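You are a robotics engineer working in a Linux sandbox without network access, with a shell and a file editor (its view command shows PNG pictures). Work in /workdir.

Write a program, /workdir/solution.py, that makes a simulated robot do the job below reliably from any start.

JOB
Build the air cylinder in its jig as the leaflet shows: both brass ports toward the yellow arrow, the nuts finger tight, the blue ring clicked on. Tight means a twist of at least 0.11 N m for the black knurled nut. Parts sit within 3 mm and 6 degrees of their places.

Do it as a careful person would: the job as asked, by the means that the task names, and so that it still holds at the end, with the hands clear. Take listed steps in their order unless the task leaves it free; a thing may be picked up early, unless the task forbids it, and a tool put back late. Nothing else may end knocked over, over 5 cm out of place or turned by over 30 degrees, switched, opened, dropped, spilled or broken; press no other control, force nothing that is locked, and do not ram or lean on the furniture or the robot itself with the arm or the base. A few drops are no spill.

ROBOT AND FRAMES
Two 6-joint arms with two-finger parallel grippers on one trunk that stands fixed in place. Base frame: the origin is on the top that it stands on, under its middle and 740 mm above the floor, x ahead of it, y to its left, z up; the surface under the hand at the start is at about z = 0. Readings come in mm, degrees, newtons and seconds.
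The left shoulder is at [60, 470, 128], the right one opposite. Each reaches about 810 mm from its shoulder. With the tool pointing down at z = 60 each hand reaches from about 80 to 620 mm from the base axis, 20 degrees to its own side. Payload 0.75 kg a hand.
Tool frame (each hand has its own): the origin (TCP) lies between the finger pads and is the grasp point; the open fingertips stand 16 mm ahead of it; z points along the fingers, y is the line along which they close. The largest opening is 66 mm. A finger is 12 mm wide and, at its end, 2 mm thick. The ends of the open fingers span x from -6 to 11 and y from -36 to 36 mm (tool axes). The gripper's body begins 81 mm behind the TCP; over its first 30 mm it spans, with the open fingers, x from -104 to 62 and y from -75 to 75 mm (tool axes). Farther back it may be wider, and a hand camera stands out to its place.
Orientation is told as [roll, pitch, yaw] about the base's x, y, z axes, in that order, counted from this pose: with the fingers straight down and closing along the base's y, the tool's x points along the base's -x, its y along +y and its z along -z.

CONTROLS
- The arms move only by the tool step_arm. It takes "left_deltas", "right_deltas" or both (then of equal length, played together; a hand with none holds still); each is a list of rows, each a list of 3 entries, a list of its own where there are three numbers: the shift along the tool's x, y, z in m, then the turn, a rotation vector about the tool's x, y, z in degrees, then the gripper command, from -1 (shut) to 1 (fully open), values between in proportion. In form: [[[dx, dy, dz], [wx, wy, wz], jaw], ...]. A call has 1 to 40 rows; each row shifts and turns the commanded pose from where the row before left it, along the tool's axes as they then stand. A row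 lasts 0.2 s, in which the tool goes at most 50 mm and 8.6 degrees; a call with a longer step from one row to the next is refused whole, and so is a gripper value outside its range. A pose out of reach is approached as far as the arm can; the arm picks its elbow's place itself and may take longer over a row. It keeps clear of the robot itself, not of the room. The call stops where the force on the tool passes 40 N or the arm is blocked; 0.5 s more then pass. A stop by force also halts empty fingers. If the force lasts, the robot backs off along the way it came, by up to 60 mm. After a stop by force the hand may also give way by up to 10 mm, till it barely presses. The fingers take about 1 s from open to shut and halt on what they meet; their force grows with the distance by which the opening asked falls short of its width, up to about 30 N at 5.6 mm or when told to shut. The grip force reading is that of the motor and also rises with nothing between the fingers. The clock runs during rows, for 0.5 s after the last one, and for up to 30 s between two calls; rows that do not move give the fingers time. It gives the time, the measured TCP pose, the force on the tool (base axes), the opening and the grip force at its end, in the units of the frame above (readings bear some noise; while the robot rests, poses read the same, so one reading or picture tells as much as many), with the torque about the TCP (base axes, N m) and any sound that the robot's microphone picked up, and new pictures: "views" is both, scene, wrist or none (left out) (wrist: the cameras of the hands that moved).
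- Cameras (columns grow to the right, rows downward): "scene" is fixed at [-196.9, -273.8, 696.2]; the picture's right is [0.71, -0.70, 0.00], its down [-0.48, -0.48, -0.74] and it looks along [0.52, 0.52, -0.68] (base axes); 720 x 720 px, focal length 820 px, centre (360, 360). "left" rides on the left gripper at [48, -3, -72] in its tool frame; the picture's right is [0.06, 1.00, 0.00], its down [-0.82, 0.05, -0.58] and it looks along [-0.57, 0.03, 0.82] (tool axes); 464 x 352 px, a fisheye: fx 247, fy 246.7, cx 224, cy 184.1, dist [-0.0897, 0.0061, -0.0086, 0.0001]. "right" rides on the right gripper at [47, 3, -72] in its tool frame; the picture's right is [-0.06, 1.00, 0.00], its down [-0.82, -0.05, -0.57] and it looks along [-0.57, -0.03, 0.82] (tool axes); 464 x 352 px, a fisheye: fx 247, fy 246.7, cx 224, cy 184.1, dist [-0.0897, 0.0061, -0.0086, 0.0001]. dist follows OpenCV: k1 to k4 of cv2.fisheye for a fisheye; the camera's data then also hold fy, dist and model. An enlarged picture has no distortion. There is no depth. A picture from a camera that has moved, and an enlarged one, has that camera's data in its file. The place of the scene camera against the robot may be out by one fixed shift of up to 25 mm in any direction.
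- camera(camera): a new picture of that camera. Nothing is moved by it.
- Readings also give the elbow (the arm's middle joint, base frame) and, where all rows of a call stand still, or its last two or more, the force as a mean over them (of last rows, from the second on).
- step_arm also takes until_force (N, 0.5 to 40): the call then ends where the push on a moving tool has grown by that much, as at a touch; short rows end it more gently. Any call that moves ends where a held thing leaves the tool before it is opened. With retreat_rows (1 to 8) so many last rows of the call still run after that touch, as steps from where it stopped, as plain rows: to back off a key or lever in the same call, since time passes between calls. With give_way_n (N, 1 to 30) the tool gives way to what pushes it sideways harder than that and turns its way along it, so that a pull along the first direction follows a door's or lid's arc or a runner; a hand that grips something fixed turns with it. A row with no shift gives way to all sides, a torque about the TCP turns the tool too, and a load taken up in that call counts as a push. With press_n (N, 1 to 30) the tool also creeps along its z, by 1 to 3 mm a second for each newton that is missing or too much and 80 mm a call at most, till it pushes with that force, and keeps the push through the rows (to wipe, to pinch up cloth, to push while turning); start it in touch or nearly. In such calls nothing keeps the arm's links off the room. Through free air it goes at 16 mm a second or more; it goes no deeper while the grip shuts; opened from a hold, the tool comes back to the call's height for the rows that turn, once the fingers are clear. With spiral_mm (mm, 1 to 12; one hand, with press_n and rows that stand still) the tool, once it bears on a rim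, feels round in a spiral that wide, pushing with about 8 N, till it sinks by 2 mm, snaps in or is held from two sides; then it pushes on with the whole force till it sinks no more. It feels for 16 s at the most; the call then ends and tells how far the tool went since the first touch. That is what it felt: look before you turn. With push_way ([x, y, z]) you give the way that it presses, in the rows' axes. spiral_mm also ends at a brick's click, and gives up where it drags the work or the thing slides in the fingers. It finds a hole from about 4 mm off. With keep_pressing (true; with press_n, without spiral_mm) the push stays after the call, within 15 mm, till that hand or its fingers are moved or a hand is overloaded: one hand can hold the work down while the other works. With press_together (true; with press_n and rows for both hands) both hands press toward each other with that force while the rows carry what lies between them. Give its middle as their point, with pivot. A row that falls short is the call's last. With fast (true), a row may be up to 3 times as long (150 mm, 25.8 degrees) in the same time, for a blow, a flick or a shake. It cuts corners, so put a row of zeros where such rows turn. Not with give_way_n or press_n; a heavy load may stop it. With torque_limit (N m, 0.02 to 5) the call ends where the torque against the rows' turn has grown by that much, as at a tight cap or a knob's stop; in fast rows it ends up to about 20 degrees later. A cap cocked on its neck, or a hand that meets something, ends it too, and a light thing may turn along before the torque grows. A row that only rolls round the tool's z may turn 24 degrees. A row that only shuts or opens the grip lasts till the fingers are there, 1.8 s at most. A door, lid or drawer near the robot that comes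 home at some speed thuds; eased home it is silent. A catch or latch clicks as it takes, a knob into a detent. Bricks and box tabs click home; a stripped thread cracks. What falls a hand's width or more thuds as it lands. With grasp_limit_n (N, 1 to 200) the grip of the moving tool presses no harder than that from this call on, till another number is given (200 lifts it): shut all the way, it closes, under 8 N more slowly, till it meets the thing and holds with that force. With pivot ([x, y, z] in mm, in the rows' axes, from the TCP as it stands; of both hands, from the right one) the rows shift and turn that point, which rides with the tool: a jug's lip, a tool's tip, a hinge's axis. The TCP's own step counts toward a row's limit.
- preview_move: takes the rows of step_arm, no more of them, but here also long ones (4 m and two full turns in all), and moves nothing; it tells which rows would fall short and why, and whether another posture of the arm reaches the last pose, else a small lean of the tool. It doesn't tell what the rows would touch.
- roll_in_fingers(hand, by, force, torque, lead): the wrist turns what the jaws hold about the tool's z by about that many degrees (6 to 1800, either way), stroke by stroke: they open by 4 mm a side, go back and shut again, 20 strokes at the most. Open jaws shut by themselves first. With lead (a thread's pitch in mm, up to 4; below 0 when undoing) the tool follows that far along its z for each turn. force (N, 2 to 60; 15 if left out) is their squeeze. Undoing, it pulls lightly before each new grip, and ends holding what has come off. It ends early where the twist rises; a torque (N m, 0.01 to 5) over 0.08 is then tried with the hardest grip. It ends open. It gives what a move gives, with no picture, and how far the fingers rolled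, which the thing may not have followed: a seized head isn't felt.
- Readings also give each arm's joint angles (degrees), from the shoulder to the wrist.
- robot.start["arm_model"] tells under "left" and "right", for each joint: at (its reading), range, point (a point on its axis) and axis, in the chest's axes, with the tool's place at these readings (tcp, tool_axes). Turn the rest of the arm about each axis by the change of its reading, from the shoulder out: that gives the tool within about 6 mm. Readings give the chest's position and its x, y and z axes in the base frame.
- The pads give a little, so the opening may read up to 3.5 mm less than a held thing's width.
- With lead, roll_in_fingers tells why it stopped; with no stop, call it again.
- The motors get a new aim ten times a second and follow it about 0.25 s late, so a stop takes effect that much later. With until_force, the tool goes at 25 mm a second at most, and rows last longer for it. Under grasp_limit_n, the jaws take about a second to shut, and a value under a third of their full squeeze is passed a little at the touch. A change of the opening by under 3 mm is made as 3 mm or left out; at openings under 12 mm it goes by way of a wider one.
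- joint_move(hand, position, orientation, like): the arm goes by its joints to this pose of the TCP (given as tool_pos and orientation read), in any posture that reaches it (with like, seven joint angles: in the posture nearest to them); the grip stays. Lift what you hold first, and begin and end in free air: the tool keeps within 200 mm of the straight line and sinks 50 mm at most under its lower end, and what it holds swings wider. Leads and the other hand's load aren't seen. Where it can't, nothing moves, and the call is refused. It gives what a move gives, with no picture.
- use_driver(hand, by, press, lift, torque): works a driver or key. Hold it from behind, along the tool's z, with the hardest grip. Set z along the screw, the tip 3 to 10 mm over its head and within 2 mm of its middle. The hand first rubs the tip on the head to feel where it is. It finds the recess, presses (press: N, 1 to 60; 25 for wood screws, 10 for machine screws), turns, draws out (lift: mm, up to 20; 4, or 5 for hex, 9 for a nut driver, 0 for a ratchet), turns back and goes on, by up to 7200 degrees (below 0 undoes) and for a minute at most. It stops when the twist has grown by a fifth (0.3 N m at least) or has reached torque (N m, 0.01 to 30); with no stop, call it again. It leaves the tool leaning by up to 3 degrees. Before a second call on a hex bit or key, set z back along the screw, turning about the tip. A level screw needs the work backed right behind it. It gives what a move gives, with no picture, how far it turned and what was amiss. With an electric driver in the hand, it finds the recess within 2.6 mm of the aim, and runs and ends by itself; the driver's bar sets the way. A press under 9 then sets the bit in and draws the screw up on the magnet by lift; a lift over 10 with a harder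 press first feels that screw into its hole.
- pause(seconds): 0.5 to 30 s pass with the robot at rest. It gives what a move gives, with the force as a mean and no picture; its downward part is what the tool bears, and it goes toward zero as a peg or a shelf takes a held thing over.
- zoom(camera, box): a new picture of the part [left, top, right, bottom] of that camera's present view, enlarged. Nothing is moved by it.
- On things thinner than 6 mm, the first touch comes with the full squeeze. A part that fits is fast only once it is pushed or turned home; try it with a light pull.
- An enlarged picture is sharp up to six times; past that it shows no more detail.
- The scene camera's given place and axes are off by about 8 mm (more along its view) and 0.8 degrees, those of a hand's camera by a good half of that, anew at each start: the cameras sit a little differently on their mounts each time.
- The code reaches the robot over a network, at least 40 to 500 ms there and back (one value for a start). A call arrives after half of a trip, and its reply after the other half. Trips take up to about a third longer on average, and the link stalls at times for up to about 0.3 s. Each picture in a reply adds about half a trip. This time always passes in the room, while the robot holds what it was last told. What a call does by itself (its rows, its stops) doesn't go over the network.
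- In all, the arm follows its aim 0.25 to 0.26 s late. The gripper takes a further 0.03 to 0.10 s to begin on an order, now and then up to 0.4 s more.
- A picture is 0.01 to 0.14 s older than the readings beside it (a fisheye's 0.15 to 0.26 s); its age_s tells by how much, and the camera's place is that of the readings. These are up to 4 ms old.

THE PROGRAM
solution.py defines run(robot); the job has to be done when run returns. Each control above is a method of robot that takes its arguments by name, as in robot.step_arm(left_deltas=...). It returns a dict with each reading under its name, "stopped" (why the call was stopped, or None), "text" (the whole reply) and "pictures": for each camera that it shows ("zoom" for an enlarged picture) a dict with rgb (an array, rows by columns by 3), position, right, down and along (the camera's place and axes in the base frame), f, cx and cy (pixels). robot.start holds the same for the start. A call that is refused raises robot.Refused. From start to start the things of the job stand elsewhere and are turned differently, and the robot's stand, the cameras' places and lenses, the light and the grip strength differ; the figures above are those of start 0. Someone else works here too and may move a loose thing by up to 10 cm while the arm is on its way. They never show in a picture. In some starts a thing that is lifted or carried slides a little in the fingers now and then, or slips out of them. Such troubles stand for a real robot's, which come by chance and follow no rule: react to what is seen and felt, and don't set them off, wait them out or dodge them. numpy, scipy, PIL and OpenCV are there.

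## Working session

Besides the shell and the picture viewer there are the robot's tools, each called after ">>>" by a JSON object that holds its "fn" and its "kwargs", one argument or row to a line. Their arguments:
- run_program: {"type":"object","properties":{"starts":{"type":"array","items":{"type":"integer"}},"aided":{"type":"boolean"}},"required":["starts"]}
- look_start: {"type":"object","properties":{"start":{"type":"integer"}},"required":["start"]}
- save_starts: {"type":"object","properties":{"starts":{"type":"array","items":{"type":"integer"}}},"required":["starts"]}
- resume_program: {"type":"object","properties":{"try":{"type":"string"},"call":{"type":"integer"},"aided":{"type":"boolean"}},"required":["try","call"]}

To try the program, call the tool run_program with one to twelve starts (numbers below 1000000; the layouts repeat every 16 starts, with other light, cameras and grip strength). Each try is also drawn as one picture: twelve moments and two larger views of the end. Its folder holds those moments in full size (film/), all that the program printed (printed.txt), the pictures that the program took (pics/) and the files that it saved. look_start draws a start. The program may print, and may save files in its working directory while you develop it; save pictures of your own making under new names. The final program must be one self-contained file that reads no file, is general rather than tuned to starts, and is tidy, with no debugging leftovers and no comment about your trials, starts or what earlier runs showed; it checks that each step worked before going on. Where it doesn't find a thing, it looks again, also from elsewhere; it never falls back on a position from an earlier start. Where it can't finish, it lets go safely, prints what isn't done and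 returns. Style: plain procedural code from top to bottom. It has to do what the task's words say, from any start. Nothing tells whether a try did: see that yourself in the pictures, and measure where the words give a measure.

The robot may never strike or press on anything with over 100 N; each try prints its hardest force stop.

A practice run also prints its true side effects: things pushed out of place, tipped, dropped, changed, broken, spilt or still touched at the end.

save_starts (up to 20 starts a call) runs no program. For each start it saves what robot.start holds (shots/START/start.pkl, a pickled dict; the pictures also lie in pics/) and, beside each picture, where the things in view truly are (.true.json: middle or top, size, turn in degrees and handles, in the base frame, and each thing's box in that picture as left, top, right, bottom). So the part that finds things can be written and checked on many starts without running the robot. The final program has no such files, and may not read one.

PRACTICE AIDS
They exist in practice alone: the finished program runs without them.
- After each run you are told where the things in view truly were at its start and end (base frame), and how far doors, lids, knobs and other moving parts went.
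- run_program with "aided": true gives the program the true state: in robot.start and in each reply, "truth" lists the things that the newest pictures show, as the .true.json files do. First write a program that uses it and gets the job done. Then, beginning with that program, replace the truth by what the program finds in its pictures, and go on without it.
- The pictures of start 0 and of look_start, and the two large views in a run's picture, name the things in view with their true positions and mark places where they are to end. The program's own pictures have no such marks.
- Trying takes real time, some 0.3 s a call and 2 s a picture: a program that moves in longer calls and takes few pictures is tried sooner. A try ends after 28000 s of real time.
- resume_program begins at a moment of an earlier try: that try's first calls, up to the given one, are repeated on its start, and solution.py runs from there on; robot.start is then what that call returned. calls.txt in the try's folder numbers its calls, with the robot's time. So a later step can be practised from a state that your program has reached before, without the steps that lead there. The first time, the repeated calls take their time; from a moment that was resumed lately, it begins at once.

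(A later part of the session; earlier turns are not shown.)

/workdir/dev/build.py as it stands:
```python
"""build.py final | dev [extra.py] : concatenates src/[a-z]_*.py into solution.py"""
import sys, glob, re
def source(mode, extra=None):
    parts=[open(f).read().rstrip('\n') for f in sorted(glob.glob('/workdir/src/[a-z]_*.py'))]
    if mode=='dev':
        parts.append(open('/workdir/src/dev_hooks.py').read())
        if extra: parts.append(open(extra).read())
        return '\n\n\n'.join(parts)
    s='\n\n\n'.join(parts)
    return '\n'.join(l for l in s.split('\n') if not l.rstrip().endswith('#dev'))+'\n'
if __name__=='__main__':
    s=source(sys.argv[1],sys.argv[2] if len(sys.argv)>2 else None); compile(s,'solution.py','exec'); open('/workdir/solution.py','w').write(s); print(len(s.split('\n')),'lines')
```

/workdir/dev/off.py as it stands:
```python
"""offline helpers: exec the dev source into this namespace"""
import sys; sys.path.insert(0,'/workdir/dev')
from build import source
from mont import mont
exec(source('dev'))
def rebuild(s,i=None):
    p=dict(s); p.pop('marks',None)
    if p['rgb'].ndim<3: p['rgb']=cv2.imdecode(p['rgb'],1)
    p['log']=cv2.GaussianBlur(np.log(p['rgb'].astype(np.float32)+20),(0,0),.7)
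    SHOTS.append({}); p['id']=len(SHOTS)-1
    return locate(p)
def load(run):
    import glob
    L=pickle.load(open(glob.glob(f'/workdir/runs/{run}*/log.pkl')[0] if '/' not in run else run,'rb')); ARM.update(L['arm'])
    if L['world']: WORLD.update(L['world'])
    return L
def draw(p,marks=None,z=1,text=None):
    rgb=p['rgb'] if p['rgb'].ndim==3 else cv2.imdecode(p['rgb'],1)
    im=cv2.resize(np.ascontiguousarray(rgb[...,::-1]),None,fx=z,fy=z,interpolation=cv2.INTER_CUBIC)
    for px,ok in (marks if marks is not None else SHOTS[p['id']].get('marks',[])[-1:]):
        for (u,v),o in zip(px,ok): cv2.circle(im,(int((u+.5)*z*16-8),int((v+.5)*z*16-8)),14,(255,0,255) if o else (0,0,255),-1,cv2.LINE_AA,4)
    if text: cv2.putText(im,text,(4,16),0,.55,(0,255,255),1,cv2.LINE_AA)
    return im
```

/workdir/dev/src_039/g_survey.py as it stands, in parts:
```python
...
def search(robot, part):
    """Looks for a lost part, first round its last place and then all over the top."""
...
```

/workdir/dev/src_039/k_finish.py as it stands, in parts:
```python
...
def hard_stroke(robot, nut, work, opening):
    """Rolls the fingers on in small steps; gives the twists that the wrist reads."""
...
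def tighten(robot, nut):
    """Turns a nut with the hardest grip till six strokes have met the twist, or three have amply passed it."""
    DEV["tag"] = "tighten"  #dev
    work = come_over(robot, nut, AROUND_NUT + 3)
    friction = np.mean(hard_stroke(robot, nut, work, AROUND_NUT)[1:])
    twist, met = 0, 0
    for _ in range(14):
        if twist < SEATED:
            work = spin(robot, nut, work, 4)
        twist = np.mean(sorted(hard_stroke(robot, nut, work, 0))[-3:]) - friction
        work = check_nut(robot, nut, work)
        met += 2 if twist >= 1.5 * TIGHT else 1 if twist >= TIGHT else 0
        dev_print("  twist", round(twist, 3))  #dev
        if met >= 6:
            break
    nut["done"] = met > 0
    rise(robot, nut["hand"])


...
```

```bash
cd /workdir && grep -E "  stroke|SNAP fasten" runs/039_start63/log.txt | cut -c1-110; awk -F'[][]' '$2>=1790 && $2<=1900' runs/039_start63/log.txt | grep -v stroke | cut -c1-150 | tail -30
```

```text
[1330]    stroke 23 [0.05, 0.05, 0.09, 0.04, 0.07, 0.09] gap 23.3 grip 0.1
[1370]    stroke 0 [0.14, 0.16, 0.15, 0.15, 0.18, 0.18] gap 15.0 grip 21.8
[1385]    stroke 0 [0.2, 0.14, 0.09, 0.15, 0.15, 0.23] gap 15.0 grip 22.2
[1399]    stroke 0 [0.19, 0.14, 0.15, 0.12, 0.14, 0.17] gap 15.0 grip 22.4
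[1410]    stroke 0 [0.19, 0.12, 0.09, 0.17, 0.12, 0.25] gap 15.0 grip 21.9
[1421]    stroke 0 [0.17, 0.16, 0.13, 0.12, 0.16, 0.18] gap 15.0 grip 21.8
[1437]    stroke 0 [0.21, 0.2, 0.14, 0.16, 0.16, 0.14] gap 15.0 grip 21.6
[1448]    stroke 0 [0.18, 0.16, 0.12, 0.16, 0.21, 0.17] gap 15.0 grip 22.3
[1464]    stroke 0 [0.19, 0.2, 0.11, 0.13, 0.21, 0.16] gap 15.0 grip 22.2
[1475]    stroke 0 [0.21, 0.21, 0.08, 0.15, 0.15, 0.15] gap 14.7 grip 22.3
[1480] SNAP fasten4 call 567
[1498]    stroke 23 [0.07, 0.07, 0.06, 0.05, 0.03, 0.03] gap 22.9 grip 0.1
[1531]    stroke 0 [0.16, 0.15, 0.2, 0.2, 0.21, 0.14] gap 15.0 grip 22.2
[1545]    stroke 0 [0.12, 0.17, 0.17, 0.17, 0.18, 0.13] gap 15.0 grip 22.8
[1556]    stroke 0 [0.12, 0.18, 0.16, 0.15, 0.22, 0.16] gap 15.0 grip 22.0
[1569]    stroke 0 [0.13, 0.14, 0.22, 0.15, 0.19, 0.18] gap 15.0 grip 21.9
[1581]    stroke 0 [0.11, 0.13, 0.16, 0.12, 0.15, 0.16] gap 15.0 grip 21.8
[1592]    stroke 0 [0.12, 0.15, 0.17, 0.14, 0.17, 0.17] gap 15.0 grip 22.0
[1605]    stroke 0 [0.11, 0.11, 0.13, 0.14, 0.16, 0.11] gap 15.0 grip 21.7
[1617]    stroke 0 [0.14, 0.11, 0.15, 0.15, 0.18, 0.17] gap 15.0 grip 21.9
[1622] SNAP fasten5 call 671
[1650]    stroke 23 [0.07, 0.04, 0.04, 0.03, 0.05, 0.04] gap 23.3 grip 0.0
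[1682]    stroke 0 [0.11, 0.18, 0.12, 0.11, 0.1, 0.17] gap 14.7 grip 22.1
[1697]    stroke 0 [0.15, 0.15, 0.16, 0.1, 0.13, 0.14] gap 14.7 grip 22.0
[1713]    stroke 0 [0.13, 0.16, 0.2, 0.13, 0.1, 0.16] gap 14.7 grip 22.3
[1730]    stroke 0 [0.12, 0.19, 0.23, 0.16, 0.13, 0.17] gap 14.7 grip 21.8
[1742]    stroke 0 [0.15, 0.17, 0.23, 0.14, 0.08, 0.14] gap 14.7 grip 22.3
[1760]    stroke 0 [0.17, 0.11, 0.2, 0.15, 0.08, 0.13] gap 14.7 grip 21.6
[1765] SNAP fasten6 call 764
[1790]    stroke 23 [0.06, 0.06, 0.04, 0.1, 0.03, 0.05] gap 23.1 grip 0.1
[1819]    stroke 0 [0.16, 0.17, 0.16, 0.22, 0.22, 0.15] gap 15.0 grip 22.3
[1830]    stroke 0 [0.13, 0.17, 0.18, 0.19, 0.21, 0.54] gap 14.7 grip 22.1
[1848]    stroke 0 [0.09, 0.2, 0.18, 0.18, 0.22, 0.41] gap 15.0 grip 21.4
[1864]    stroke 0 [0.14, 0.16, 0.16, 0.16, 0.22, 0.22] gap 15.2 grip 21.8
[1869] SNAP fasten7 call 829
[1982] SNAP fasten8 call 879
[1797]    settle left 1 [ 0.03  0.84 -0.69]
[1808]    work 165 0.75 0.71 [-0.39  0.09  0.51] [-0.1  0.1 -0.5]
[1808]   fitted nut 165 0.97 [-0.5   0.12 -0.47] [ 0.1 -0.2  0. ] (276, 56, 130, 164, 0) (252, 35, 109, -92, 0)
[1813]    settle left 1 [ 0.4  -0.55 -0.05]
[1820]    work 166 0.78 0.77 [ 0.97 -0.01  0.06] [0.1 0.1 0.6]
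[1820]   fitted nut 166 0.84 [-0.06 -0.12  0.03] [-0.  -0.1 -0. ] (276, 56, 130, 158, 0) (252, 35, 109, -92, 0)
[1820]   twist 0.147
[1824]    settle left 0 [-0.01 -0.89  0.64]
[1831]    work 167 0.74 0.74 [ 0.18  0.01 -0.09] [-0.   0.1  0. ]
[1831]   fitted nut 167 0.84 [ 0.04 -0.03  0.2 ] [-0.  -0.1 -0. ] (276, 57, 130, 156, 0) (252, 35, 109, -92, 0)
[1831]   twist 0.257
[1842]    settle left 3 [ 0.   -0.38  0.45]
[1849]    work 168 0.76 0.76 [0.18 0.03 0.49] [ 0.   0.1 -0.1]
[1849]   fitted nut 168 0.82 [-0.16 -0.07  0.21] [ 0.  -0.1 -0. ] (276, 56, 130, 155, 0) (252, 35, 109, -92, 0)
[1849]   twist 0.221
[1858]    settle left 2 [-0.85  0.    0.44]
[1865]    work 169 0.82 0.82 [-0.07 -0.    0.14] [-0.   0.1 -0.1]
[1865]   fitted nut 169 0.82 [-0.18  0.    0.29] [ 0.1 -0.2 -0. ] (276, 56, 130, 155, 0) (252, 35, 109, -92, 0)
[1865]   twist 0.144
[1869] SNAP fasten7 call 829
[1869] plan ring left lean 0 yaw -90
[1873]    travel left [111.  60.  46.] top 211.0 room 33.8 routes 12
[1885]    sight ring 170 0.97 [-0.4 -0.8  1.6] [ 0.  -0.1  0. ]
[1888]    settle left 1 [ 0.43 -0.04  2.25]
[1890]    sight ring 171 0.95 [-0.1  0.1 -0.2] [ 0.1 -0.1  0. ]
[1897]    settle left 3 [-0.36  0.51  0.39]
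[1898] picked ring gap 25.1 in hand [-0.1 -0.   0.4] grip 22.2
```

```bash
cd /workdir && python3 - <<'E'
import re,glob,numpy as np
rows=[]
for f in sorted(glob.glob('runs/03[379]_start*/log.txt')):
    for l in open(f):
        m=re.search(r'stroke (\d+) (\[.*?\]) gap (\S+) grip (\S+)',l)
        if m:
            t=eval(m[2]); rows.append((int(m[1]),t,float(m[4])))
            if max(t)>.34 or (int(m[1]) and max(t)>.13): print(f.split('/')[1],l.strip())
free=np.array([t for o,t,g in rows if o]); print('free',free.mean(0).round(3),free.std().round(3),len(free))
for lo,hi in ((20,23.5),(23.5,26.5),(26.5,30),(30,35)):
    a=np.array([t for o,t,g in rows if not o and lo<=g<hi]); s=np.sort(a,1)
    print(lo,hi,len(a),a.mean(0).round(3),'mean',a.mean().round(3),'top3',s[:,-3:].mean().round(3),'2nd',s[:,-2].mean().round(3),s[:,-2].std().round(3))
E
```

```text
033_start36 [1736]    stroke 0 [0.15, 0.15, 0.21, 0.19, 0.21, 0.46] gap 14.7 grip 31.1
033_start36 [1750]    stroke 0 [0.19, 0.15, 0.19, 0.18, 0.25, 0.4] gap 14.7 grip 31.6
039_start63 [1830]    stroke 0 [0.13, 0.17, 0.18, 0.19, 0.21, 0.54] gap 14.7 grip 22.1
039_start63 [1848]    stroke 0 [0.09, 0.2, 0.18, 0.18, 0.22, 0.41] gap 15.0 grip 21.4
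free [0.043 0.046 0.046 0.046 0.046 0.049] 0.022 141
20 23.5 85 [0.156 0.158 0.16  0.16  0.157 0.175] mean 0.161 top3 0.186 2nd 0.183 0.02
23.5 26.5 87 [0.154 0.158 0.166 0.169 0.18  0.17 ] mean 0.166 top3 0.189 2nd 0.187 0.017
26.5 30 120 [0.165 0.164 0.18  0.162 0.166 0.184] mean 0.17 top3 0.196 2nd 0.194 0.021
30 35 235 [0.193 0.191 0.191 0.19  0.189 0.2  ] mean 0.192 top3 0.222 2nd 0.22 0.025
```

```bash
cd /workdir && python3 - <<'E'
p='src/k_finish.py'; s=open(p).read()
a='twist = np.mean(sorted(hard_stroke(robot, nut, work, 0))[-3:]) - friction'
assert a in s
s=s.replace(a,'twist = sorted(hard_stroke(robot, nut, work, 0))[-2] - friction'); open(p,'w').write(s)
E
ls runs | head -8; ls runs/001*/pics runs/002*/pics 2>/dev/null | head -50; ls dev/*.png
```

```text
002_start4
003_start10
003_start11
003_start2
004_start5
005_start1
005_start3
005_start9
runs/002_start4/pics:
000_left.json
000_left.png
000_right.json
000_right.png
000_scene.json
000_scene.png
001_zoom.json
001_zoom.png
002_zoom.json
002_zoom.png
003_zoom.json
003_zoom.png
004_zoom.json
004_zoom.png
005_zoom.json
005_zoom.png
006_zoom.json
006_zoom.png
007_zoom.json
007_zoom.png
008_zoom.json
008_zoom.png
009_zoom.json
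009_zoom.png
010_zoom.json
010_zoom.png
011_zoom.json
011_zoom.png
012_left.json
012_left.png
dev/out.png
```

```bash
cd /workdir && ls; ls runs/002_start4/pics/*zoom.png | head -8; python3 - <<'E'
import cv2,numpy as np,glob
fs=sorted(glob.glob('/workdir/runs/002_start4/pics/*zoom.png'))[:6]
ims=[cv2.resize(cv2.imread(f),(480,480)) for f in fs]
cv2.imwrite('/workdir/dev/out.png',np.vstack([np.hstack(ims[:3]),np.hstack(ims[3:6])]))
E
```

```text
dev
pics
runs
shots
solution.py
src
start0
runs/002_start4/pics/001_zoom.png
runs/002_start4/pics/002_zoom.png
runs/002_start4/pics/003_zoom.png
runs/002_start4/pics/004_zoom.png
runs/002_start4/pics/005_zoom.png
runs/002_start4/pics/006_zoom.png
runs/002_start4/pics/007_zoom.png
runs/002_start4/pics/008_zoom.png
```

View /workdir/dev/out.png

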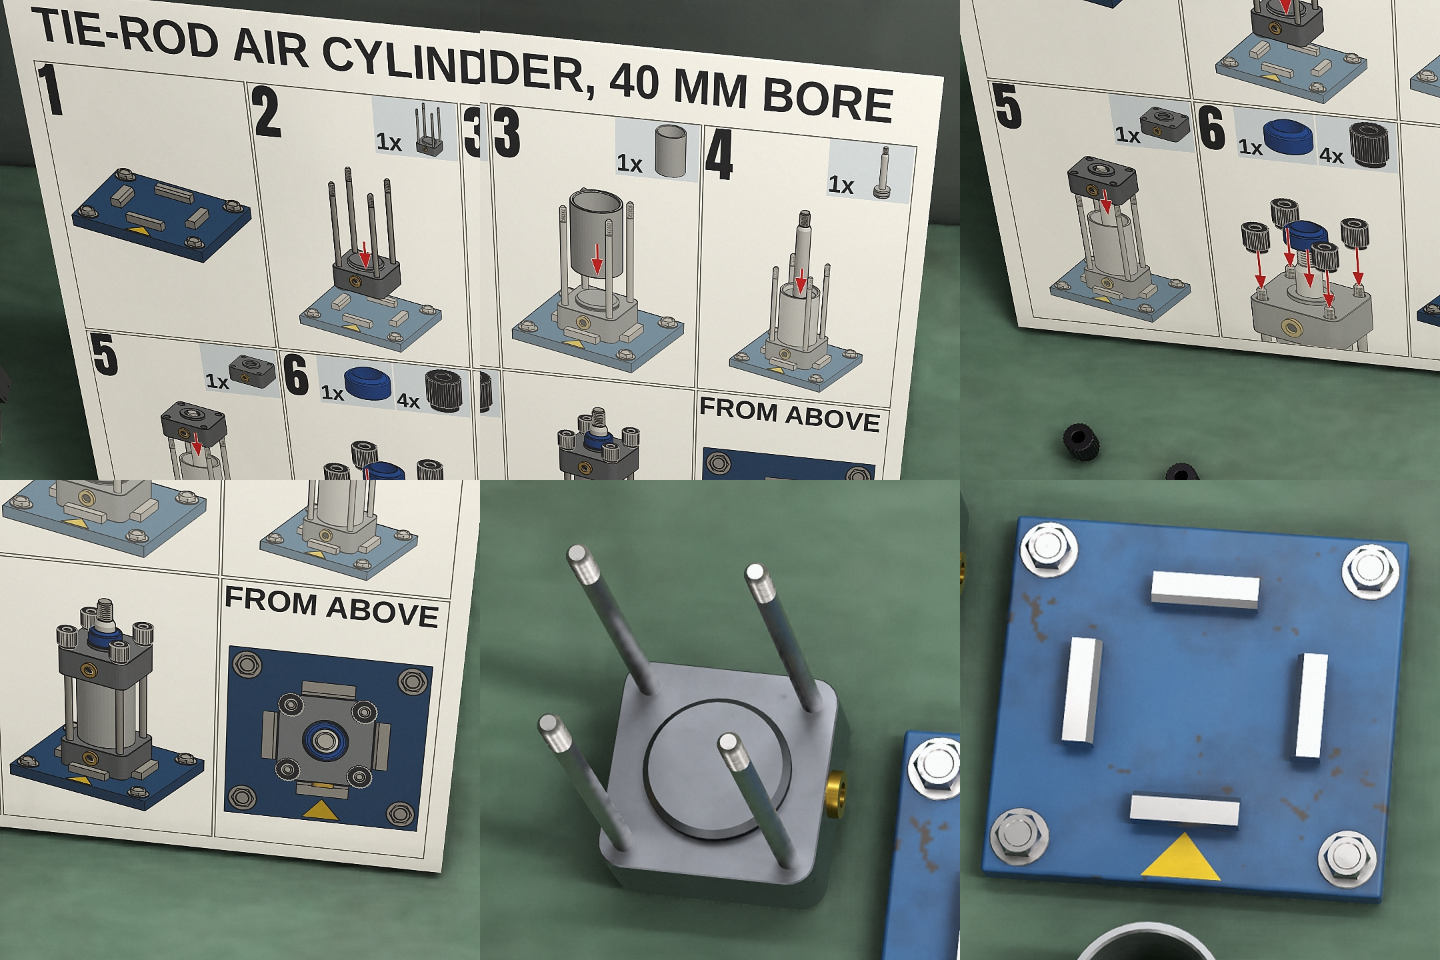

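```bash
cd /workdir && export OMP_NUM_THREADS=1; timeout 300 python3 dev/t_mock.py 033_start24 2>&1 | tail -1 | cut -c300-500; python3 dev/build.py final && awk 'length>120' solution.py; grep -n -i -E "#dev|dev_|DEV\b|SHOTS|pickle|truth|open\(" solution.py; cp solution.py dev/final_1.py; md5sum solution.py
```

```text
e, True, True, True, True, True, True] left
2077 lines
2874c36fba123bbd82e6f7a1c6fc2bd6  solution.py
```

>>> {"fn": "run_program", "kwargs": {
  "starts": [1000,1001,1002,1003,1004,1005,1006,1007,1008,1009,1010,1011]
}}

```text
start 1000: the program ran to its end; ended at 1796 s after 710 calls; force stops 0; side effects: none; picture: runs/040_start1000/film.png
truly, at the start (base frame, mm): tie-rod end cap middle [223.0, 182.0, 60.0], turned -42.0 degrees; cylinder barrel middle [394.0, 17.0, 32.0], turned 160.0 degrees; piston middle [492.0, 306.0, 62.0], turned -76.0 degrees; front cap middle [302.0, -106.0, 16.0], turned 64.0 degrees; black knurled nut middle [254.0, 443.0, 8.0], turned -31.0 degrees; black knurled nut middle [140.0, 1.0, 8.0], turned -159.0 degrees; black knurled nut middle [143.0, 320.0, 8.0], turned 11.0 degrees; black knurled nut middle [355.0, 348.0, 8.0], turned -70.0 degrees; blue wiper ring middle [173.0, -121.0, 5.0], turned 55.0 degrees; bushed flex ring middle [368.0, -395.0, 7.0], turned -65.0 degrees; leaflet middle [587.0, -525.0, 133.0], turned -90.0 degrees; studded hub middle [257.0, -383.0, 25.0], turned -76.0 degrees; brass knurled nut middle [318.0, -285.0, 14.0], turned 90.0 degrees; brass knurled nut middle [278.0, -285.0, 14.0], turned 90.0 degrees; nut block middle [278.0, -285.0, 5.0], turned -90.0 degrees; brass knurled nut middle [238.0, -285.0, 14.0], turned 90.0 degrees
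truly, at the end (base frame, mm): tie-rod end cap middle [252.0, 35.0, 70.0], turned -92.0 degrees; cylinder barrel middle [253.0, 35.0, 66.0], turned 130.0 degrees; piston middle [253.0, 35.0, 101.0], turned -136.0 degrees; front cap middle [251.0, 35.0, 109.0], turned -92.0 degrees; black knurled nut middle [276.0, 56.0, 130.0], turned -174.0 degrees; black knurled nut middle [274.0, 12.0, 130.0], turned -100.0 degrees; black knurled nut middle [232.0, 58.0, 130.0], turned 11.0 degrees; black knurled nut middle [230.0, 14.0, 130.0], turned 163.0 degrees; blue wiper ring middle [253.0, 35.0, 130.0], turned 69.0 degrees; studded hub middle [257.0, -383.0, 25.0], turned -76.0 degrees; brass knurled nut middle [278.0, -285.0, 14.0], turned 90.0 degrees; brass knurled nut middle [238.0, -285.0, 14.0], turned 90.0 degrees; bushed flex ring middle [368.0, -395.0, 7.0], turned -65.0 degrees; brass knurled nut middle [318.0, -285.0, 14.0], turned 90.0 degrees; nut block middle [278.0, -285.0, 5.0], turned -90.0 degrees; nut block middle [253.0, 280.0, 5.0], turned -90.0 degrees
The cylinder is built.

start 1001: the program ran to its end; ended at 1867 s after 799 calls; force stops 0; side effects: none; picture: runs/040_start1001/film.png
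truly, at the start (base frame, mm): tie-rod end cap middle [343.0, 59.0, 60.0], turned -5.0 degrees; cylinder barrel middle [415.0, -19.0, 32.0], turned 106.0 degrees; piston middle [347.0, 227.0, 62.0], turned -24.0 degrees; front cap middle [224.0, -91.0, 16.0], turned 104.0 degrees; black knurled nut middle [248.0, 140.0, 8.0], turned 124.0 degrees; black knurled nut middle [349.0, 343.0, 8.0], turned 41.0 degrees; black knurled nut middle [205.0, 206.0, 8.0], turned -65.0 degrees; black knurled nut middle [289.0, 354.0, 8.0], turned 18.0 degrees; blue wiper ring middle [184.0, 9.0, 5.0], turned 31.0 degrees; nut block middle [253.0, 280.0, 5.0], turned -90.0 degrees; leaflet middle [601.0, -37.0, 133.0], turned -97.0 degrees; brass knurled nut middle [278.0, -285.0, 14.0], turned 90.0 degrees; brass knurled nut middle [318.0, -285.0, 14.0], turned 90.0 degrees; brass knurled nut middle [238.0, -285.0, 14.0], turned 90.0 degrees; nut block middle [278.0, -285.0, 5.0], turned -90.0 degrees; studded hub middle [257.0, -383.0, 25.0], turned -76.0 degrees
truly, at the end (base frame, mm): tie-rod end cap middle [252.0, 35.0, 70.0], turned -91.0 degrees; cylinder barrel middle [253.0, 35.0, 66.0], turned 134.0 degrees; piston middle [253.0, 35.0, 101.0], turned -65.0 degrees; front cap middle [252.0, 35.0, 109.0], turned -92.0 degrees; black knurled nut middle [232.0, 58.0, 130.0], turned 11.0 degrees; black knurled nut middle [276.0, 57.0, 130.0], turned -85.0 degrees; black knurled nut middle [274.0, 13.0, 130.0], turned -69.0 degrees; black knurled nut middle [230.0, 14.0, 130.0], turned -80.0 degrees; blue wiper ring middle [254.0, 35.0, 130.0], turned -14.0 degrees; studded hub middle [257.0, -383.0, 25.0], turned -76.0 degrees; brass knurled nut middle [278.0, -285.0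, 14.0], turned 90.0 degrees; brass knurled nut middle [238.0, -285.0, 14.0], turned 90.0 degrees; brass knurled nut middle [318.0, -285.0, 14.0], turned 90.0 degrees; bushed flex ring middle [368.0, -395.0, 7.0], turned -65.0 degrees; nut block middle [278.0, -285.0, 5.0], turned -90.0 degrees; nut block middle [253.0, 280.0, 5.0], turned -90.0 degrees
The cylinder is built.

start 1002: the program ran to its end; ended at 1683 s after 641 calls; force stops 0; side effects: none; picture: runs/040_start1002/film.png
truly, at the start (base frame, mm): tie-rod end cap middle [71.0, 99.0, 60.0], turned 75.0 degrees; cylinder barrel middle [349.0, 134.0, 32.0], turned 7.0 degrees; piston middle [117.0, 178.0, 62.0], turned 15.0 degrees; front cap middle [196.0, -192.0, 16.0], turned 106.0 degrees; black knurled nut middle [103.0, 237.0, 8.0], turned 105.0 degrees; black knurled nut middle [313.0, 258.0, 8.0], turned 50.0 degrees; black knurled nut middle [267.0, 369.0, 8.0], turned -144.0 degrees; black knurled nut middle [317.0, -46.0, 8.0], turned -28.0 degrees; blue wiper ring middle [288.0, 30.0, 5.0], turned 178.0 degrees; leaflet middle [534.0, 158.0, 133.0], turned -81.0 degrees; brass knurled nut middle [268.0, -285.0, 14.0], turned 90.0 degrees; brass knurled nut middle [228.0, -285.0, 14.0], turned 90.0 degrees; nut block middle [203.0, 280.0, 5.0], turned -90.0 degrees; nut block middle [228.0, -285.0, 5.0], turned -90.0 degrees; brass knurled nut middle [188.0, -285.0, 14.0], turned 90.0 degrees; studded hub middle [207.0, -383.0, 25.0], turned -76.0 degrees
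truly, at the end (base frame, mm): tie-rod end cap middle [201.0, 35.0, 70.0], turned -92.0 degrees; cylinder barrel middle [203.0, 36.0, 66.0], turned -43.0 degrees; piston middle [203.0, 35.0, 101.0], turned -4.0 degrees; front cap middle [201.0, 36.0, 109.0], turned -92.0 degrees; black knurled nut middle [224.0, 12.0, 130.0], turned 98.0 degrees; black knurled nut middle [226.0, 56.0, 130.0], turned -82.0 degrees; black knurled nut middle [182.0, 58.0, 130.0], turned -177.0 degrees; black knurled nut middle [180.0, 14.0, 130.0], turned -70.0 degrees; blue wiper ring middle [203.0, 36.0, 130.0], turned 131.0 degrees; studded hub middle [207.0, -383.0, 25.0], turned -76.0 degrees; bushed flex ring middle [318.0, -395.0, 7.0], turned -65.0 degrees; brass knurled nut middle [268.0, -285.0, 14.0], turned 90.0 degrees; brass knurled nut middle [228.0, -285.0, 14.0], turned 90.0 degrees; nut block middle [228.0, -285.0, 5.0], turned -90.0 degrees; brass knurled nut middle [188.0, -285.0, 14.0], turned 90.0 degrees; nut block middle [203.0, 280.0, 5.0], turned -90.0 degrees
The cylinder is built.

start 1003: the program ran to its end; ended at 1877 s after 782 calls; force stops 0; side effects: none; picture: runs/040_start1003/film.png
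truly, at the start (base frame, mm): tie-rod end cap middle [390.0, -46.0, 60.0], turned -67.0 degrees; cylinder barrel middle [293.0, -156.0, 32.0], turned -13.0 degrees; piston middle [223.0, 388.0, 62.0], turned -66.0 degrees; front cap middle [176.0, -132.0, 16.0], turned 76.0 degrees; black knurled nut middle [261.0, 159.0, 8.0], turned 28.0 degrees; black knurled nut middle [155.0, 42.0, 8.0], turned -130.0 degrees; black knurled nut middle [142.0, 106.0, 8.0], turned -159.0 degrees; black knurled nut middle [361.0, 134.0, 8.0], turned 113.0 degrees; blue wiper ring middle [396.0, 89.0, 5.0], turned 130.0 degrees; bushed flex ring middle [368.0, -395.0, 7.0], turned -65.0 degrees; leaflet middle [587.0, -525.0, 133.0], turned -90.0 degrees; studded hub middle [257.0, -383.0, 25.0], turned -76.0 degrees; brass knurled nut middle [318.0, -285.0, 14.0], turned 90.0 degrees; brass knurled nut middle [278.0, -285.0, 14.0], turned 90.0 degrees; nut block middle [278.0, -285.0, 5.0], turned -90.0 degrees; brass knurled nut middle [238.0, -285.0, 14.0], turned 90.0 degrees
truly, at the end (base frame, mm): tie-rod end cap middle [251.0, 35.0, 70.0], turned -92.0 degrees; cylinder barrel middle [253.0, 35.0, 66.0], turned 15.0 degrees; piston middle [252.0, 35.0, 101.0], turned -85.0 degrees; front cap middle [251.0, 35.0, 109.0], turned -92.0 degrees; black knurled nut middle [274.0, 12.0, 130.0], turned 13.0 degrees; black knurled nut middle [230.0, 14.0, 130.0], turned 122.0 degrees; black knurled nut middle [232.0, 58.0, 130.0], turned -158.0 degrees; black knurled nut middle [276.0, 56.0, 130.0], turned 0.0 degrees; blue wiper ring middle [252.0, 35.0, 130.0], turned 85.0 degrees; studded hub middle [257.0, -383.0, 25.0], turned -76.0 degrees; brass knurled nut middle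 [238.0, -285.0, 14.0], turned 90.0 degrees; brass knurled nut middle [278.0, -285.0, 14.0], turned 90.0 degrees; brass knurled nut middle [318.0, -285.0, 14.0], turned 90.0 degrees; bushed flex ring middle [368.0, -395.0, 7.0], turned -65.0 degrees; nut block middle [278.0, -285.0, 5.0], turned -90.0 degrees; nut block middle [253.0, 280.0, 5.0], turned -90.0 degrees
The cylinder is built.

start 1004: the program ran to its end; ended at 2154 s after 781 calls; force stops 0; side effects: none; picture: runs/040_start1004/film.png
truly, at the start (base frame, mm): tie-rod end cap middle [291.0, 154.0, 60.0], turned 58.0 degrees; cylinder barrel middle [368.0, -19.0, 32.0], turned 115.0 degrees; piston middle [84.0, 77.0, 62.0], turned 102.0 degrees; front cap middle [427.0, 88.0, 16.0], turned 72.0 degrees; black knurled nut middle [346.0, 45.0, 8.0], turned -144.0 degrees; black knurled nut middle [305.0, -66.0, 8.0], turned 44.0 degrees; black knurled nut middle [180.0, 266.0, 8.0], turned -38.0 degrees; black knurled nut middle [185.0, 205.0, 8.0], turned 11.0 degrees; blue wiper ring middle [192.0, -166.0, 5.0], turned 44.0 degrees; brass knurled nut middle [318.0, -285.0, 14.0], turned 90.0 degrees; leaflet middle [602.0, 57.0, 133.0], turned -84.0 degrees; brass knurled nut middle [278.0, -285.0, 14.0], turned 90.0 degrees; nut block middle [278.0, -285.0, 5.0], turned -90.0 degrees; nut block middle [253.0, 280.0, 5.0], turned -90.0 degrees; brass knurled nut middle [238.0, -285.0, 14.0], turned 90.0 degrees; studded hub middle [257.0, -383.0, 25.0], turned -76.0 degrees
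truly, at the end (base frame, mm): tie-rod end cap middle [251.0, 35.0, 70.0], turned -92.0 degrees; cylinder barrel middle [253.0, 35.0, 66.0], turned 80.0 degrees; piston middle [253.0, 35.0, 101.0], turned 103.0 degrees; front cap middle [252.0, 35.0, 109.0], turned -92.0 degrees; black knurled nut middle [276.0, 56.0, 130.0], turned 117.0 degrees; black knurled nut middle [230.0, 14.0, 130.0], turned -13.0 degrees; black knurled nut middle [274.0, 13.0, 130.0], turned -149.0 degrees; black knurled nut middle [232.0, 58.0, 130.0], turned 13.0 degrees; blue wiper ring middle [253.0, 35.0, 130.0], turned 57.0 degrees; studded hub middle [257.0, -383.0, 25.0], turned -76.0 degrees; brass knurled nut middle [278.0, -285.0, 14.0], turned 90.0 degrees; brass knurled nut middle [238.0, -285.0, 14.0], turned 90.0 degrees; bushed flex ring middle [368.0, -395.0, 7.0], turned -65.0 degrees; brass knurled nut middle [318.0, -285.0, 14.0], turned 90.0 degrees; nut block middle [278.0, -285.0, 5.0], turned -90.0 degrees; nut block middle [253.0, 280.0, 5.0], turned -90.0 degrees
Mishap: the nut is not where it was.
The cylinder is built.

start 1005: the program ran to its end; ended at 2070 s after 802 calls; force stops 0; side effects: none; picture: runs/040_start1005/film.png
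truly, at the start (base frame, mm): tie-rod end cap middle [353.0, -28.0, 60.0], turned -180.0 degrees; cylinder barrel middle [272.0, -213.0, 32.0], turned 99.0 degrees; piston middle [84.0, 233.0, 62.0], turned 48.0 degrees; front cap middle [80.0, -83.0, 16.0], turned -78.0 degrees; black knurled nut middle [266.0, 147.0, 8.0], turned -57.0 degrees; black knurled nut middle [281.0, -97.0, 8.0], turned 167.0 degrees; black knurled nut middle [142.0, 232.0, 8.0], turned 42.0 degrees; black knurled nut middle [286.0, 191.0, 8.0], turned 175.0 degrees; blue wiper ring middle [339.0, 129.0, 5.0], turned 86.0 degrees; bushed flex ring middle [368.0, -395.0, 7.0], turned -65.0 degrees; leaflet middle [587.0, -525.0, 133.0], turned -90.0 degrees; studded hub middle [257.0, -383.0, 25.0], turned -76.0 degrees; nut block middle [253.0, 280.0, 5.0], turned -90.0 degrees; brass knurled nut middle [318.0, -285.0, 14.0], turned 90.0 degrees; brass knurled nut middle [278.0, -285.0, 14.0], turned 90.0 degrees; nut block middle [278.0, -285.0, 5.0], turned -90.0 degrees
truly, at the end (base frame, mm): tie-rod end cap middle [251.0, 35.0, 70.0], turned -92.0 degrees; cylinder barrel middle [253.0, 35.0, 66.0], turned 140.0 degrees; piston middle [253.0, 35.0, 101.0], turned 40.0 degrees; front cap middle [251.0, 35.0, 109.0], turned -92.0 degrees; black knurled nut middle [276.0, 56.0, 130.0], turned 97.0 degrees; black knurled nut middle [230.0, 14.0, 130.0], turned 58.0 degrees; black knurled nut middle [232.0, 58.0, 130.0], turned 34.0 degrees; black knurled nut middle [274.0, 12.0, 130.0], turned 176.0 degrees; blue wiper ring middle [253.0, 35.0, 130.0], turned 39.0 degrees; studded hub middle [257.0, -383.0, 25.0], turned -76.0 degrees; brass knurled nut middle [278.0, -285.0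, 14.0], turned 90.0 degrees; brass knurled nut middle [238.0, -285.0, 14.0], turned 90.0 degrees; brass knurled nut middle [318.0, -285.0, 14.0], turned 90.0 degrees; bushed flex ring middle [368.0, -395.0, 7.0], turned -65.0 degrees; nut block middle [278.0, -285.0, 5.0], turned -90.0 degrees; nut block middle [253.0, 280.0, 5.0], turned -90.0 degrees
Mishap: the right hand was stopped in row 10 (right hand): the held thing left the tool; the commanded pose is now the measured one.
The cylinder is built.

start 1006: the program ran to its end; ended at 1814 s after 663 calls; force stops 0; side effects: none; picture: runs/040_start1006/film.png
truly, at the start (base frame, mm): tie-rod end cap middle [186.0, 172.0, 60.0], turned -178.0 degrees; cylinder barrel middle [288.0, 35.0, 32.0], turned 0.0 degrees; piston middle [365.0, 90.0, 62.0], turned 128.0 degrees; front cap middle [304.0, -104.0, 16.0], turned -154.0 degrees; black knurled nut middle [137.0, 114.0, 8.0], turned 158.0 degrees; black knurled nut middle [281.0, 358.0, 8.0], turned 120.0 degrees; black knurled nut middle [106.0, 238.0, 8.0], turned 167.0 degrees; black knurled nut middle [258.0, 211.0, 8.0], turned -78.0 degrees; blue wiper ring middle [193.0, -68.0, 5.0], turned -28.0 degrees; leaflet middle [545.0, 28.0, 133.0], turned -95.0 degrees; nut block middle [203.0, 280.0, 5.0], turned -90.0 degrees; brass knurled nut middle [268.0, -285.0, 14.0], turned 90.0 degrees; brass knurled nut middle [228.0, -285.0, 14.0], turned 90.0 degrees; nut block middle [228.0, -285.0, 5.0], turned -90.0 degrees; brass knurled nut middle [188.0, -285.0, 14.0], turned 90.0 degrees; studded hub middle [207.0, -383.0, 25.0], turned -76.0 degrees
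truly, at the end (base frame, mm): tie-rod end cap middle [201.0, 35.0, 70.0], turned -92.0 degrees; cylinder barrel middle [203.0, 35.0, 66.0], turned 60.0 degrees; piston middle [203.0, 35.0, 101.0], turned 82.0 degrees; front cap middle [201.0, 35.0, 109.0], turned -92.0 degrees; black knurled nut middle [180.0, 14.0, 130.0], turned 82.0 degrees; black knurled nut middle [226.0, 56.0, 130.0], turned -12.0 degrees; black knurled nut middle [182.0, 58.0, 130.0], turned 178.0 degrees; black knurled nut middle [224.0, 12.0, 130.0], turned -116.0 degrees; blue wiper ring middle [203.0, 35.0, 130.0], turned -45.0 degrees; studded hub middle [207.0, -383.0, 25.0], turned -76.0 degrees; bushed flex ring middle [318.0, -395.0, 7.0], turned -65.0 degrees; brass knurled nut middle [268.0, -285.0, 14.0], turned 90.0 degrees; brass knurled nut middle [228.0, -285.0, 14.0], turned 90.0 degrees; brass knurled nut middle [188.0, -285.0, 14.0], turned 90.0 degrees; nut block middle [228.0, -285.0, 5.0], turned -90.0 degrees; nut block middle [203.0, 280.0, 5.0], turned -90.0 degrees
The cylinder is built.

start 1007: the program ran to its end; ended at 1780 s after 725 calls; force stops 0; side effects: none; picture: runs/040_start1007/film.png
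truly, at the start (base frame, mm): tie-rod end cap middle [115.0, 281.0, 60.0], turned 92.0 degrees; cylinder barrel middle [168.0, -235.0, 32.0], turned 64.0 degrees; piston middle [333.0, 30.0, 62.0], turned 166.0 degrees; front cap middle [195.0, -133.0, 16.0], turned 60.0 degrees; black knurled nut middle [407.0, 361.0, 8.0], turned -65.0 degrees; black knurled nut middle [363.0, 131.0, 8.0], turned 55.0 degrees; black knurled nut middle [222.0, 193.0, 8.0], turned 75.0 degrees; black knurled nut middle [195.0, 423.0, 8.0], turned 103.0 degrees; blue wiper ring middle [193.0, 116.0, 5.0], turned 58.0 degrees; bushed flex ring middle [368.0, -395.0, 7.0], turned -65.0 degrees; leaflet middle [587.0, -525.0, 133.0], turned -90.0 degrees; studded hub middle [257.0, -383.0, 25.0], turned -76.0 degrees; nut block middle [253.0, 280.0, 5.0], turned -90.0 degrees; brass knurled nut middle [318.0, -285.0, 14.0], turned 90.0 degrees; brass knurled nut middle [278.0, -285.0, 14.0], turned 90.0 degrees; nut block middle [278.0, -285.0, 5.0], turned -90.0 degrees
truly, at the end (base frame, mm): tie-rod end cap middle [251.0, 35.0, 70.0], turned -92.0 degrees; cylinder barrel middle [253.0, 35.0, 66.0], turned 92.0 degrees; piston middle [253.0, 35.0, 101.0], turned 179.0 degrees; front cap middle [251.0, 35.0, 109.0], turned -92.0 degrees; black knurled nut middle [230.0, 14.0, 130.0], turned 149.0 degrees; black knurled nut middle [232.0, 58.0, 130.0], turned 49.0 degrees; black knurled nut middle [274.0, 12.0, 130.0], turned 55.0 degrees; black knurled nut middle [276.0, 56.0, 130.0], turned -29.0 degrees; blue wiper ring middle [253.0, 35.0, 130.0], turned -4.0 degrees; studded hub middle [257.0, -383.0, 25.0], turned -76.0 degrees; brass knurled nut middle [278.0, -285.0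, 14.0], turned 90.0 degrees; brass knurled nut middle [238.0, -285.0, 14.0], turned 90.0 degrees; bushed flex ring middle [368.0, -395.0, 7.0], turned -65.0 degrees; brass knurled nut middle [318.0, -285.0, 14.0], turned 90.0 degrees; nut block middle [278.0, -285.0, 5.0], turned -90.0 degrees; nut block middle [253.0, 280.0, 5.0], turned -90.0 degrees
The cylinder is built.

start 1008: the program ran to its end; ended at 1957 s after 694 calls; force stops 0; side effects: none; picture: runs/040_start1008/film.png
truly, at the start (base frame, mm): tie-rod end cap middle [321.0, 376.0, 60.0], turned -72.0 degrees; cylinder barrel middle [154.0, 11.0, 32.0], turned -69.0 degrees; piston middle [241.0, -60.0, 62.0], turned 74.0 degrees; front cap middle [366.0, -167.0, 16.0], turned -13.0 degrees; black knurled nut middle [240.0, 175.0, 8.0], turned -83.0 degrees; black knurled nut middle [406.0, -61.0, 8.0], turned -136.0 degrees; black knurled nut middle [361.0, 196.0, 8.0], turned -135.0 degrees; black knurled nut middle [122.0, 78.0, 8.0], turned 98.0 degrees; blue wiper ring middle [81.0, 86.0, 5.0], turned 83.0 degrees; bushed flex ring middle [368.0, -395.0, 7.0], turned -65.0 degrees; leaflet middle [587.0, -525.0, 133.0], turned -90.0 degrees; studded hub middle [257.0, -383.0, 25.0], turned -76.0 degrees; brass knurled nut middle [318.0, -285.0, 14.0], turned 90.0 degrees; brass knurled nut middle [278.0, -285.0, 14.0], turned 90.0 degrees; nut block middle [278.0, -285.0, 5.0], turned -90.0 degrees; brass knurled nut middle [238.0, -285.0, 14.0], turned 90.0 degrees
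truly, at the end (base frame, mm): tie-rod end cap middle [251.0, 35.0, 70.0], turned -92.0 degrees; cylinder barrel middle [253.0, 35.0, 66.0], turned 138.0 degrees; piston middle [253.0, 35.0, 101.0], turned 98.0 degrees; front cap middle [252.0, 35.0, 109.0], turned -92.0 degrees; black knurled nut middle [274.0, 12.0, 130.0], turned -125.0 degrees; black knurled nut middle [232.0, 58.0, 130.0], turned -119.0 degrees; black knurled nut middle [276.0, 56.0, 130.0], turned 110.0 degrees; black knurled nut middle [230.0, 14.0, 130.0], turned 101.0 degrees; blue wiper ring middle [253.0, 35.0, 130.0], turned -23.0 degrees; studded hub middle [257.0, -383.0, 25.0], turned -76.0 degrees; brass knurled nut middle [278.0, -285.0, 14.0], turned 90.0 degrees; brass knurled nut middle [238.0, -285.0, 14.0], turned 90.0 degrees; bushed flex ring middle [368.0, -395.0, 7.0], turned -65.0 degrees; brass knurled nut middle [318.0, -285.0, 14.0], turned 90.0 degrees; nut block middle [278.0, -285.0, 5.0], turned -90.0 degrees; nut block middle [253.0, 280.0, 5.0], turned -90.0 degrees
Mishap: the barrel is not where it was.
The cylinder is built.

start 1009: the program ran to its end; ended at 2152 s after 799 calls; force stops 0; side effects: none; picture: runs/040_start1009/film.png
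truly, at the start (base frame, mm): tie-rod end cap middle [251.0, 333.0, 60.0], turned 86.0 degrees; cylinder barrel middle [322.0, 112.0, 32.0], turned 87.0 degrees; piston middle [323.0, -109.0, 62.0], turned -12.0 degrees; front cap middle [84.0, -119.0, 16.0], turned -89.0 degrees; black knurled nut middle [340.0, 61.0, 8.0], turned 117.0 degrees; black knurled nut middle [390.0, 200.0, 8.0], turned 4.0 degrees; black knurled nut middle [271.0, 79.0, 8.0], turned -97.0 degrees; black knurled nut middle [418.0, 123.0, 8.0], turned -177.0 degrees; blue wiper ring middle [231.0, -195.0, 5.0], turned 137.0 degrees; nut block middle [253.0, 230.0, 5.0], turned -90.0 degrees; brass knurled nut middle [318.0, -335.0, 14.0], turned 90.0 degrees; brass knurled nut middle [278.0, -335.0, 14.0], turned 90.0 degrees; leaflet middle [594.0, 49.0, 133.0], turned -88.0 degrees; nut block middle [278.0, -335.0, 5.0], turned -90.0 degrees; brass knurled nut middle [238.0, -335.0, 14.0], turned 90.0 degrees; studded hub middle [257.0, -433.0, 25.0], turned -76.0 degrees
truly, at the end (base frame, mm): tie-rod end cap middle [252.0, -15.0, 70.0], turned -92.0 degrees; cylinder barrel middle [253.0, -15.0, 66.0], turned -30.0 degrees; piston middle [253.0, -15.0, 101.0], turned -27.0 degrees; front cap middle [251.0, -15.0, 109.0], turned -91.0 degrees; black knurled nut middle [232.0, 8.0, 130.0], turned 49.0 degrees; black knurled nut middle [274.0, -38.0, 130.0], turned 60.0 degrees; black knurled nut middle [276.0, 6.0, 130.0], turned 53.0 degrees; black knurled nut middle [230.0, -36.0, 130.0], turned 69.0 degrees; blue wiper ring middle [253.0, -15.0, 130.0], turned 164.0 degrees; studded hub middle [257.0, -433.0, 25.0], turned -76.0 degrees; brass knurled nut middle [238.0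, -335.0, 14.0], turned 90.0 degrees; brass knurled nut middle [278.0, -335.0, 14.0], turned 90.0 degrees; brass knurled nut middle [318.0, -335.0, 14.0], turned 90.0 degrees; nut block middle [278.0, -335.0, 5.0], turned -90.0 degrees; bushed flex ring middle [368.0, -445.0, 7.0], turned -65.0 degrees; nut block middle [253.0, 229.0, 5.0], turned -89.0 degrees
Mishap: the left hand was stopped in row 12 (left hand): the held thing left the tool; the commanded pose is now the measured one.
Mishap: the left hand cannot reach that far.
Mishap: the left hand cannot reach that far.
The cylinder is built.

start 1010: the program ran to its end; ended at 1715 s after 666 calls; force stops 0; side effects: none; picture: runs/040_start1010/film.png
truly, at the start (base frame, mm): tie-rod end cap middle [394.0, 220.0, 60.0], turned -134.0 degrees; cylinder barrel middle [173.0, 113.0, 32.0], turned -168.0 degrees; piston middle [392.0, 404.0, 62.0], turned -84.0 degrees; front cap middle [354.0, 53.0, 16.0], turned 61.0 degrees; black knurled nut middle [315.0, 479.0, 8.0], turned 116.0 degrees; black knurled nut middle [240.0, -26.0, 8.0], turned -25.0 degrees; black knurled nut middle [452.0, 390.0, 8.0], turned -122.0 degrees; black knurled nut middle [436.0, 85.0, 8.0], turned 119.0 degrees; blue wiper ring middle [360.0, -72.0, 5.0], turned 165.0 degrees; brass knurled nut middle [278.0, -235.0, 14.0], turned 90.0 degrees; brass knurled nut middle [318.0, -235.0, 14.0], turned 90.0 degrees; brass knurled nut middle [238.0, -235.0, 14.0], turned 90.0 degrees; nut block middle [253.0, 330.0, 5.0], turned -90.0 degrees; nut block middle [278.0, -235.0, 5.0], turned -90.0 degrees; leaflet middle [620.0, 168.0, 133.0], turned -88.0 degrees; studded hub middle [257.0, -333.0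, 25.0], turned -76.0 degrees
truly, at the end (base frame, mm): tie-rod end cap middle [251.0, 85.0, 70.0], turned -92.0 degrees; cylinder barrel middle [253.0, 85.0, 66.0], turned 146.0 degrees; piston middle [253.0, 86.0, 101.0], turned -120.0 degrees; front cap middle [252.0, 85.0, 109.0], turned -92.0 degrees; black knurled nut middle [276.0, 106.0, 130.0], turned -76.0 degrees; black knurled nut middle [274.0, 62.0, 130.0], turned -40.0 degrees; black knurled nut middle [230.0, 64.0, 130.0], turned 60.0 degrees; black knurled nut middle [232.0, 108.0, 130.0], turned 103.0 degrees; blue wiper ring middle [253.0, 85.0, 130.0], turned 133.0 degrees; studded hub middle [257.0, -333.0, 25.0], turned -76.0 degrees; nut block middle [253.0, 330.0, 5.0], turned -90.0 degrees; bushed flex ring middle [368.0, -345.0, 7.0], turned -65.0 degrees; brass knurled nut middle [238.0, -235.0, 14.0], turned 90.0 degrees; brass knurled nut middle [278.0, -235.0, 14.0], turned 90.0 degrees; brass knurled nut middle [318.0, -235.0, 14.0], turned 90.0 degrees; nut block middle [278.0, -235.0, 5.0], turned -90.0 degrees
Mishap: the left hand fell short of its aim.
The cylinder is built.

start 1011: the program ran to its end; ended at 1831 s after 695 calls; force stops 0; side effects: none; picture: runs/040_start1011/film.png
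truly, at the start (base frame, mm): tie-rod end cap middle [50.0, -95.0, 60.0], turned -76.0 degrees; cylinder barrel middle [146.0, -66.0, 32.0], turned -156.0 degrees; piston middle [375.0, 186.0, 62.0], turned 143.0 degrees; front cap middle [325.0, 88.0, 16.0], turned 35.0 degrees; black knurled nut middle [248.0, -60.0, 8.0], turned -88.0 degrees; black knurled nut middle [108.0, 15.0, 8.0], turned -84.0 degrees; black knurled nut middle [368.0, 274.0, 8.0], turned -26.0 degrees; black knurled nut middle [174.0, 145.0, 8.0], turned -128.0 degrees; blue wiper ring middle [226.0, 190.0, 5.0], turned 2.0 degrees; leaflet middle [536.0, -51.0, 133.0], turned -91.0 degrees; brass knurled nut middle [268.0, -285.0, 14.0], turned 90.0 degrees; brass knurled nut middle [228.0, -285.0, 14.0], turned 90.0 degrees; nut block middle [228.0, -285.0, 5.0], turned -90.0 degrees; brass knurled nut middle [188.0, -285.0, 14.0], turned 90.0 degrees; nut block middle [203.0, 280.0, 5.0], turned -90.0 degrees; studded hub middle [207.0, -383.0, 25.0], turned -76.0 degrees
truly, at the end (base frame, mm): tie-rod end cap middle [202.0, 35.0, 70.0], turned -92.0 degrees; cylinder barrel middle [203.0, 36.0, 66.0], turned -158.0 degrees; piston middle [203.0, 36.0, 101.0], turned 94.0 degrees; front cap middle [202.0, 36.0, 109.0], turned -92.0 degrees; black knurled nut middle [180.0, 14.0, 130.0], turned -146.0 degrees; black knurled nut middle [182.0, 58.0, 130.0], turned -115.0 degrees; black knurled nut middle [226.0, 56.0, 130.0], turned -152.0 degrees; black knurled nut middle [224.0, 12.0, 130.0], turned -96.0 degrees; blue wiper ring middle [203.0, 36.0, 130.0], turned -29.0 degrees; studded hub middle [207.0, -383.0, 25.0], turned -76.0 degrees; bushed flex ring middle [318.0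, -395.0, 7.0], turned -65.0 degrees; brass knurled nut middle [268.0, -285.0, 14.0], turned 90.0 degrees; brass knurled nut middle [228.0, -285.0, 14.0], turned 90.0 degrees; brass knurled nut middle [188.0, -285.0, 14.0], turned 90.0 degrees; nut block middle [228.0, -285.0, 5.0], turned -90.0 degrees; nut block middle [203.0, 280.0, 5.0], turned -90.0 degrees
Mishap: the front cap is not where it was.
The cylinder is built.
```

```bash
cd /workdir && md5sum solution.py dev/final_1.py && wc -l solution.py && python3 -m py_compile solution.py && ls runs | tail -14 && ls runs/040_start1009 && cat runs/040_start1009/printed.txt | tail -40
```

```text
2874c36fba123bbd82e6f7a1c6fc2bd6  solution.py
2874c36fba123bbd82e6f7a1c6fc2bd6  dev/final_1.py
2076 solution.py
039_start62
039_start63
040_start1000
040_start1001
040_start1002
040_start1003
040_start1004
040_start1005
040_start1006
040_start1007
040_start1008
040_start1009
040_start1010
040_start1011
calls.txt
film
film.png
pics
printed.txt
solution.py
Mishap: the left hand was stopped in row 12 (left hand): the held thing left the tool; the commanded pose is now the measured one.
Mishap: the left hand cannot reach that far.
Mishap: the left hand cannot reach that far.
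The cylinder is built.
```

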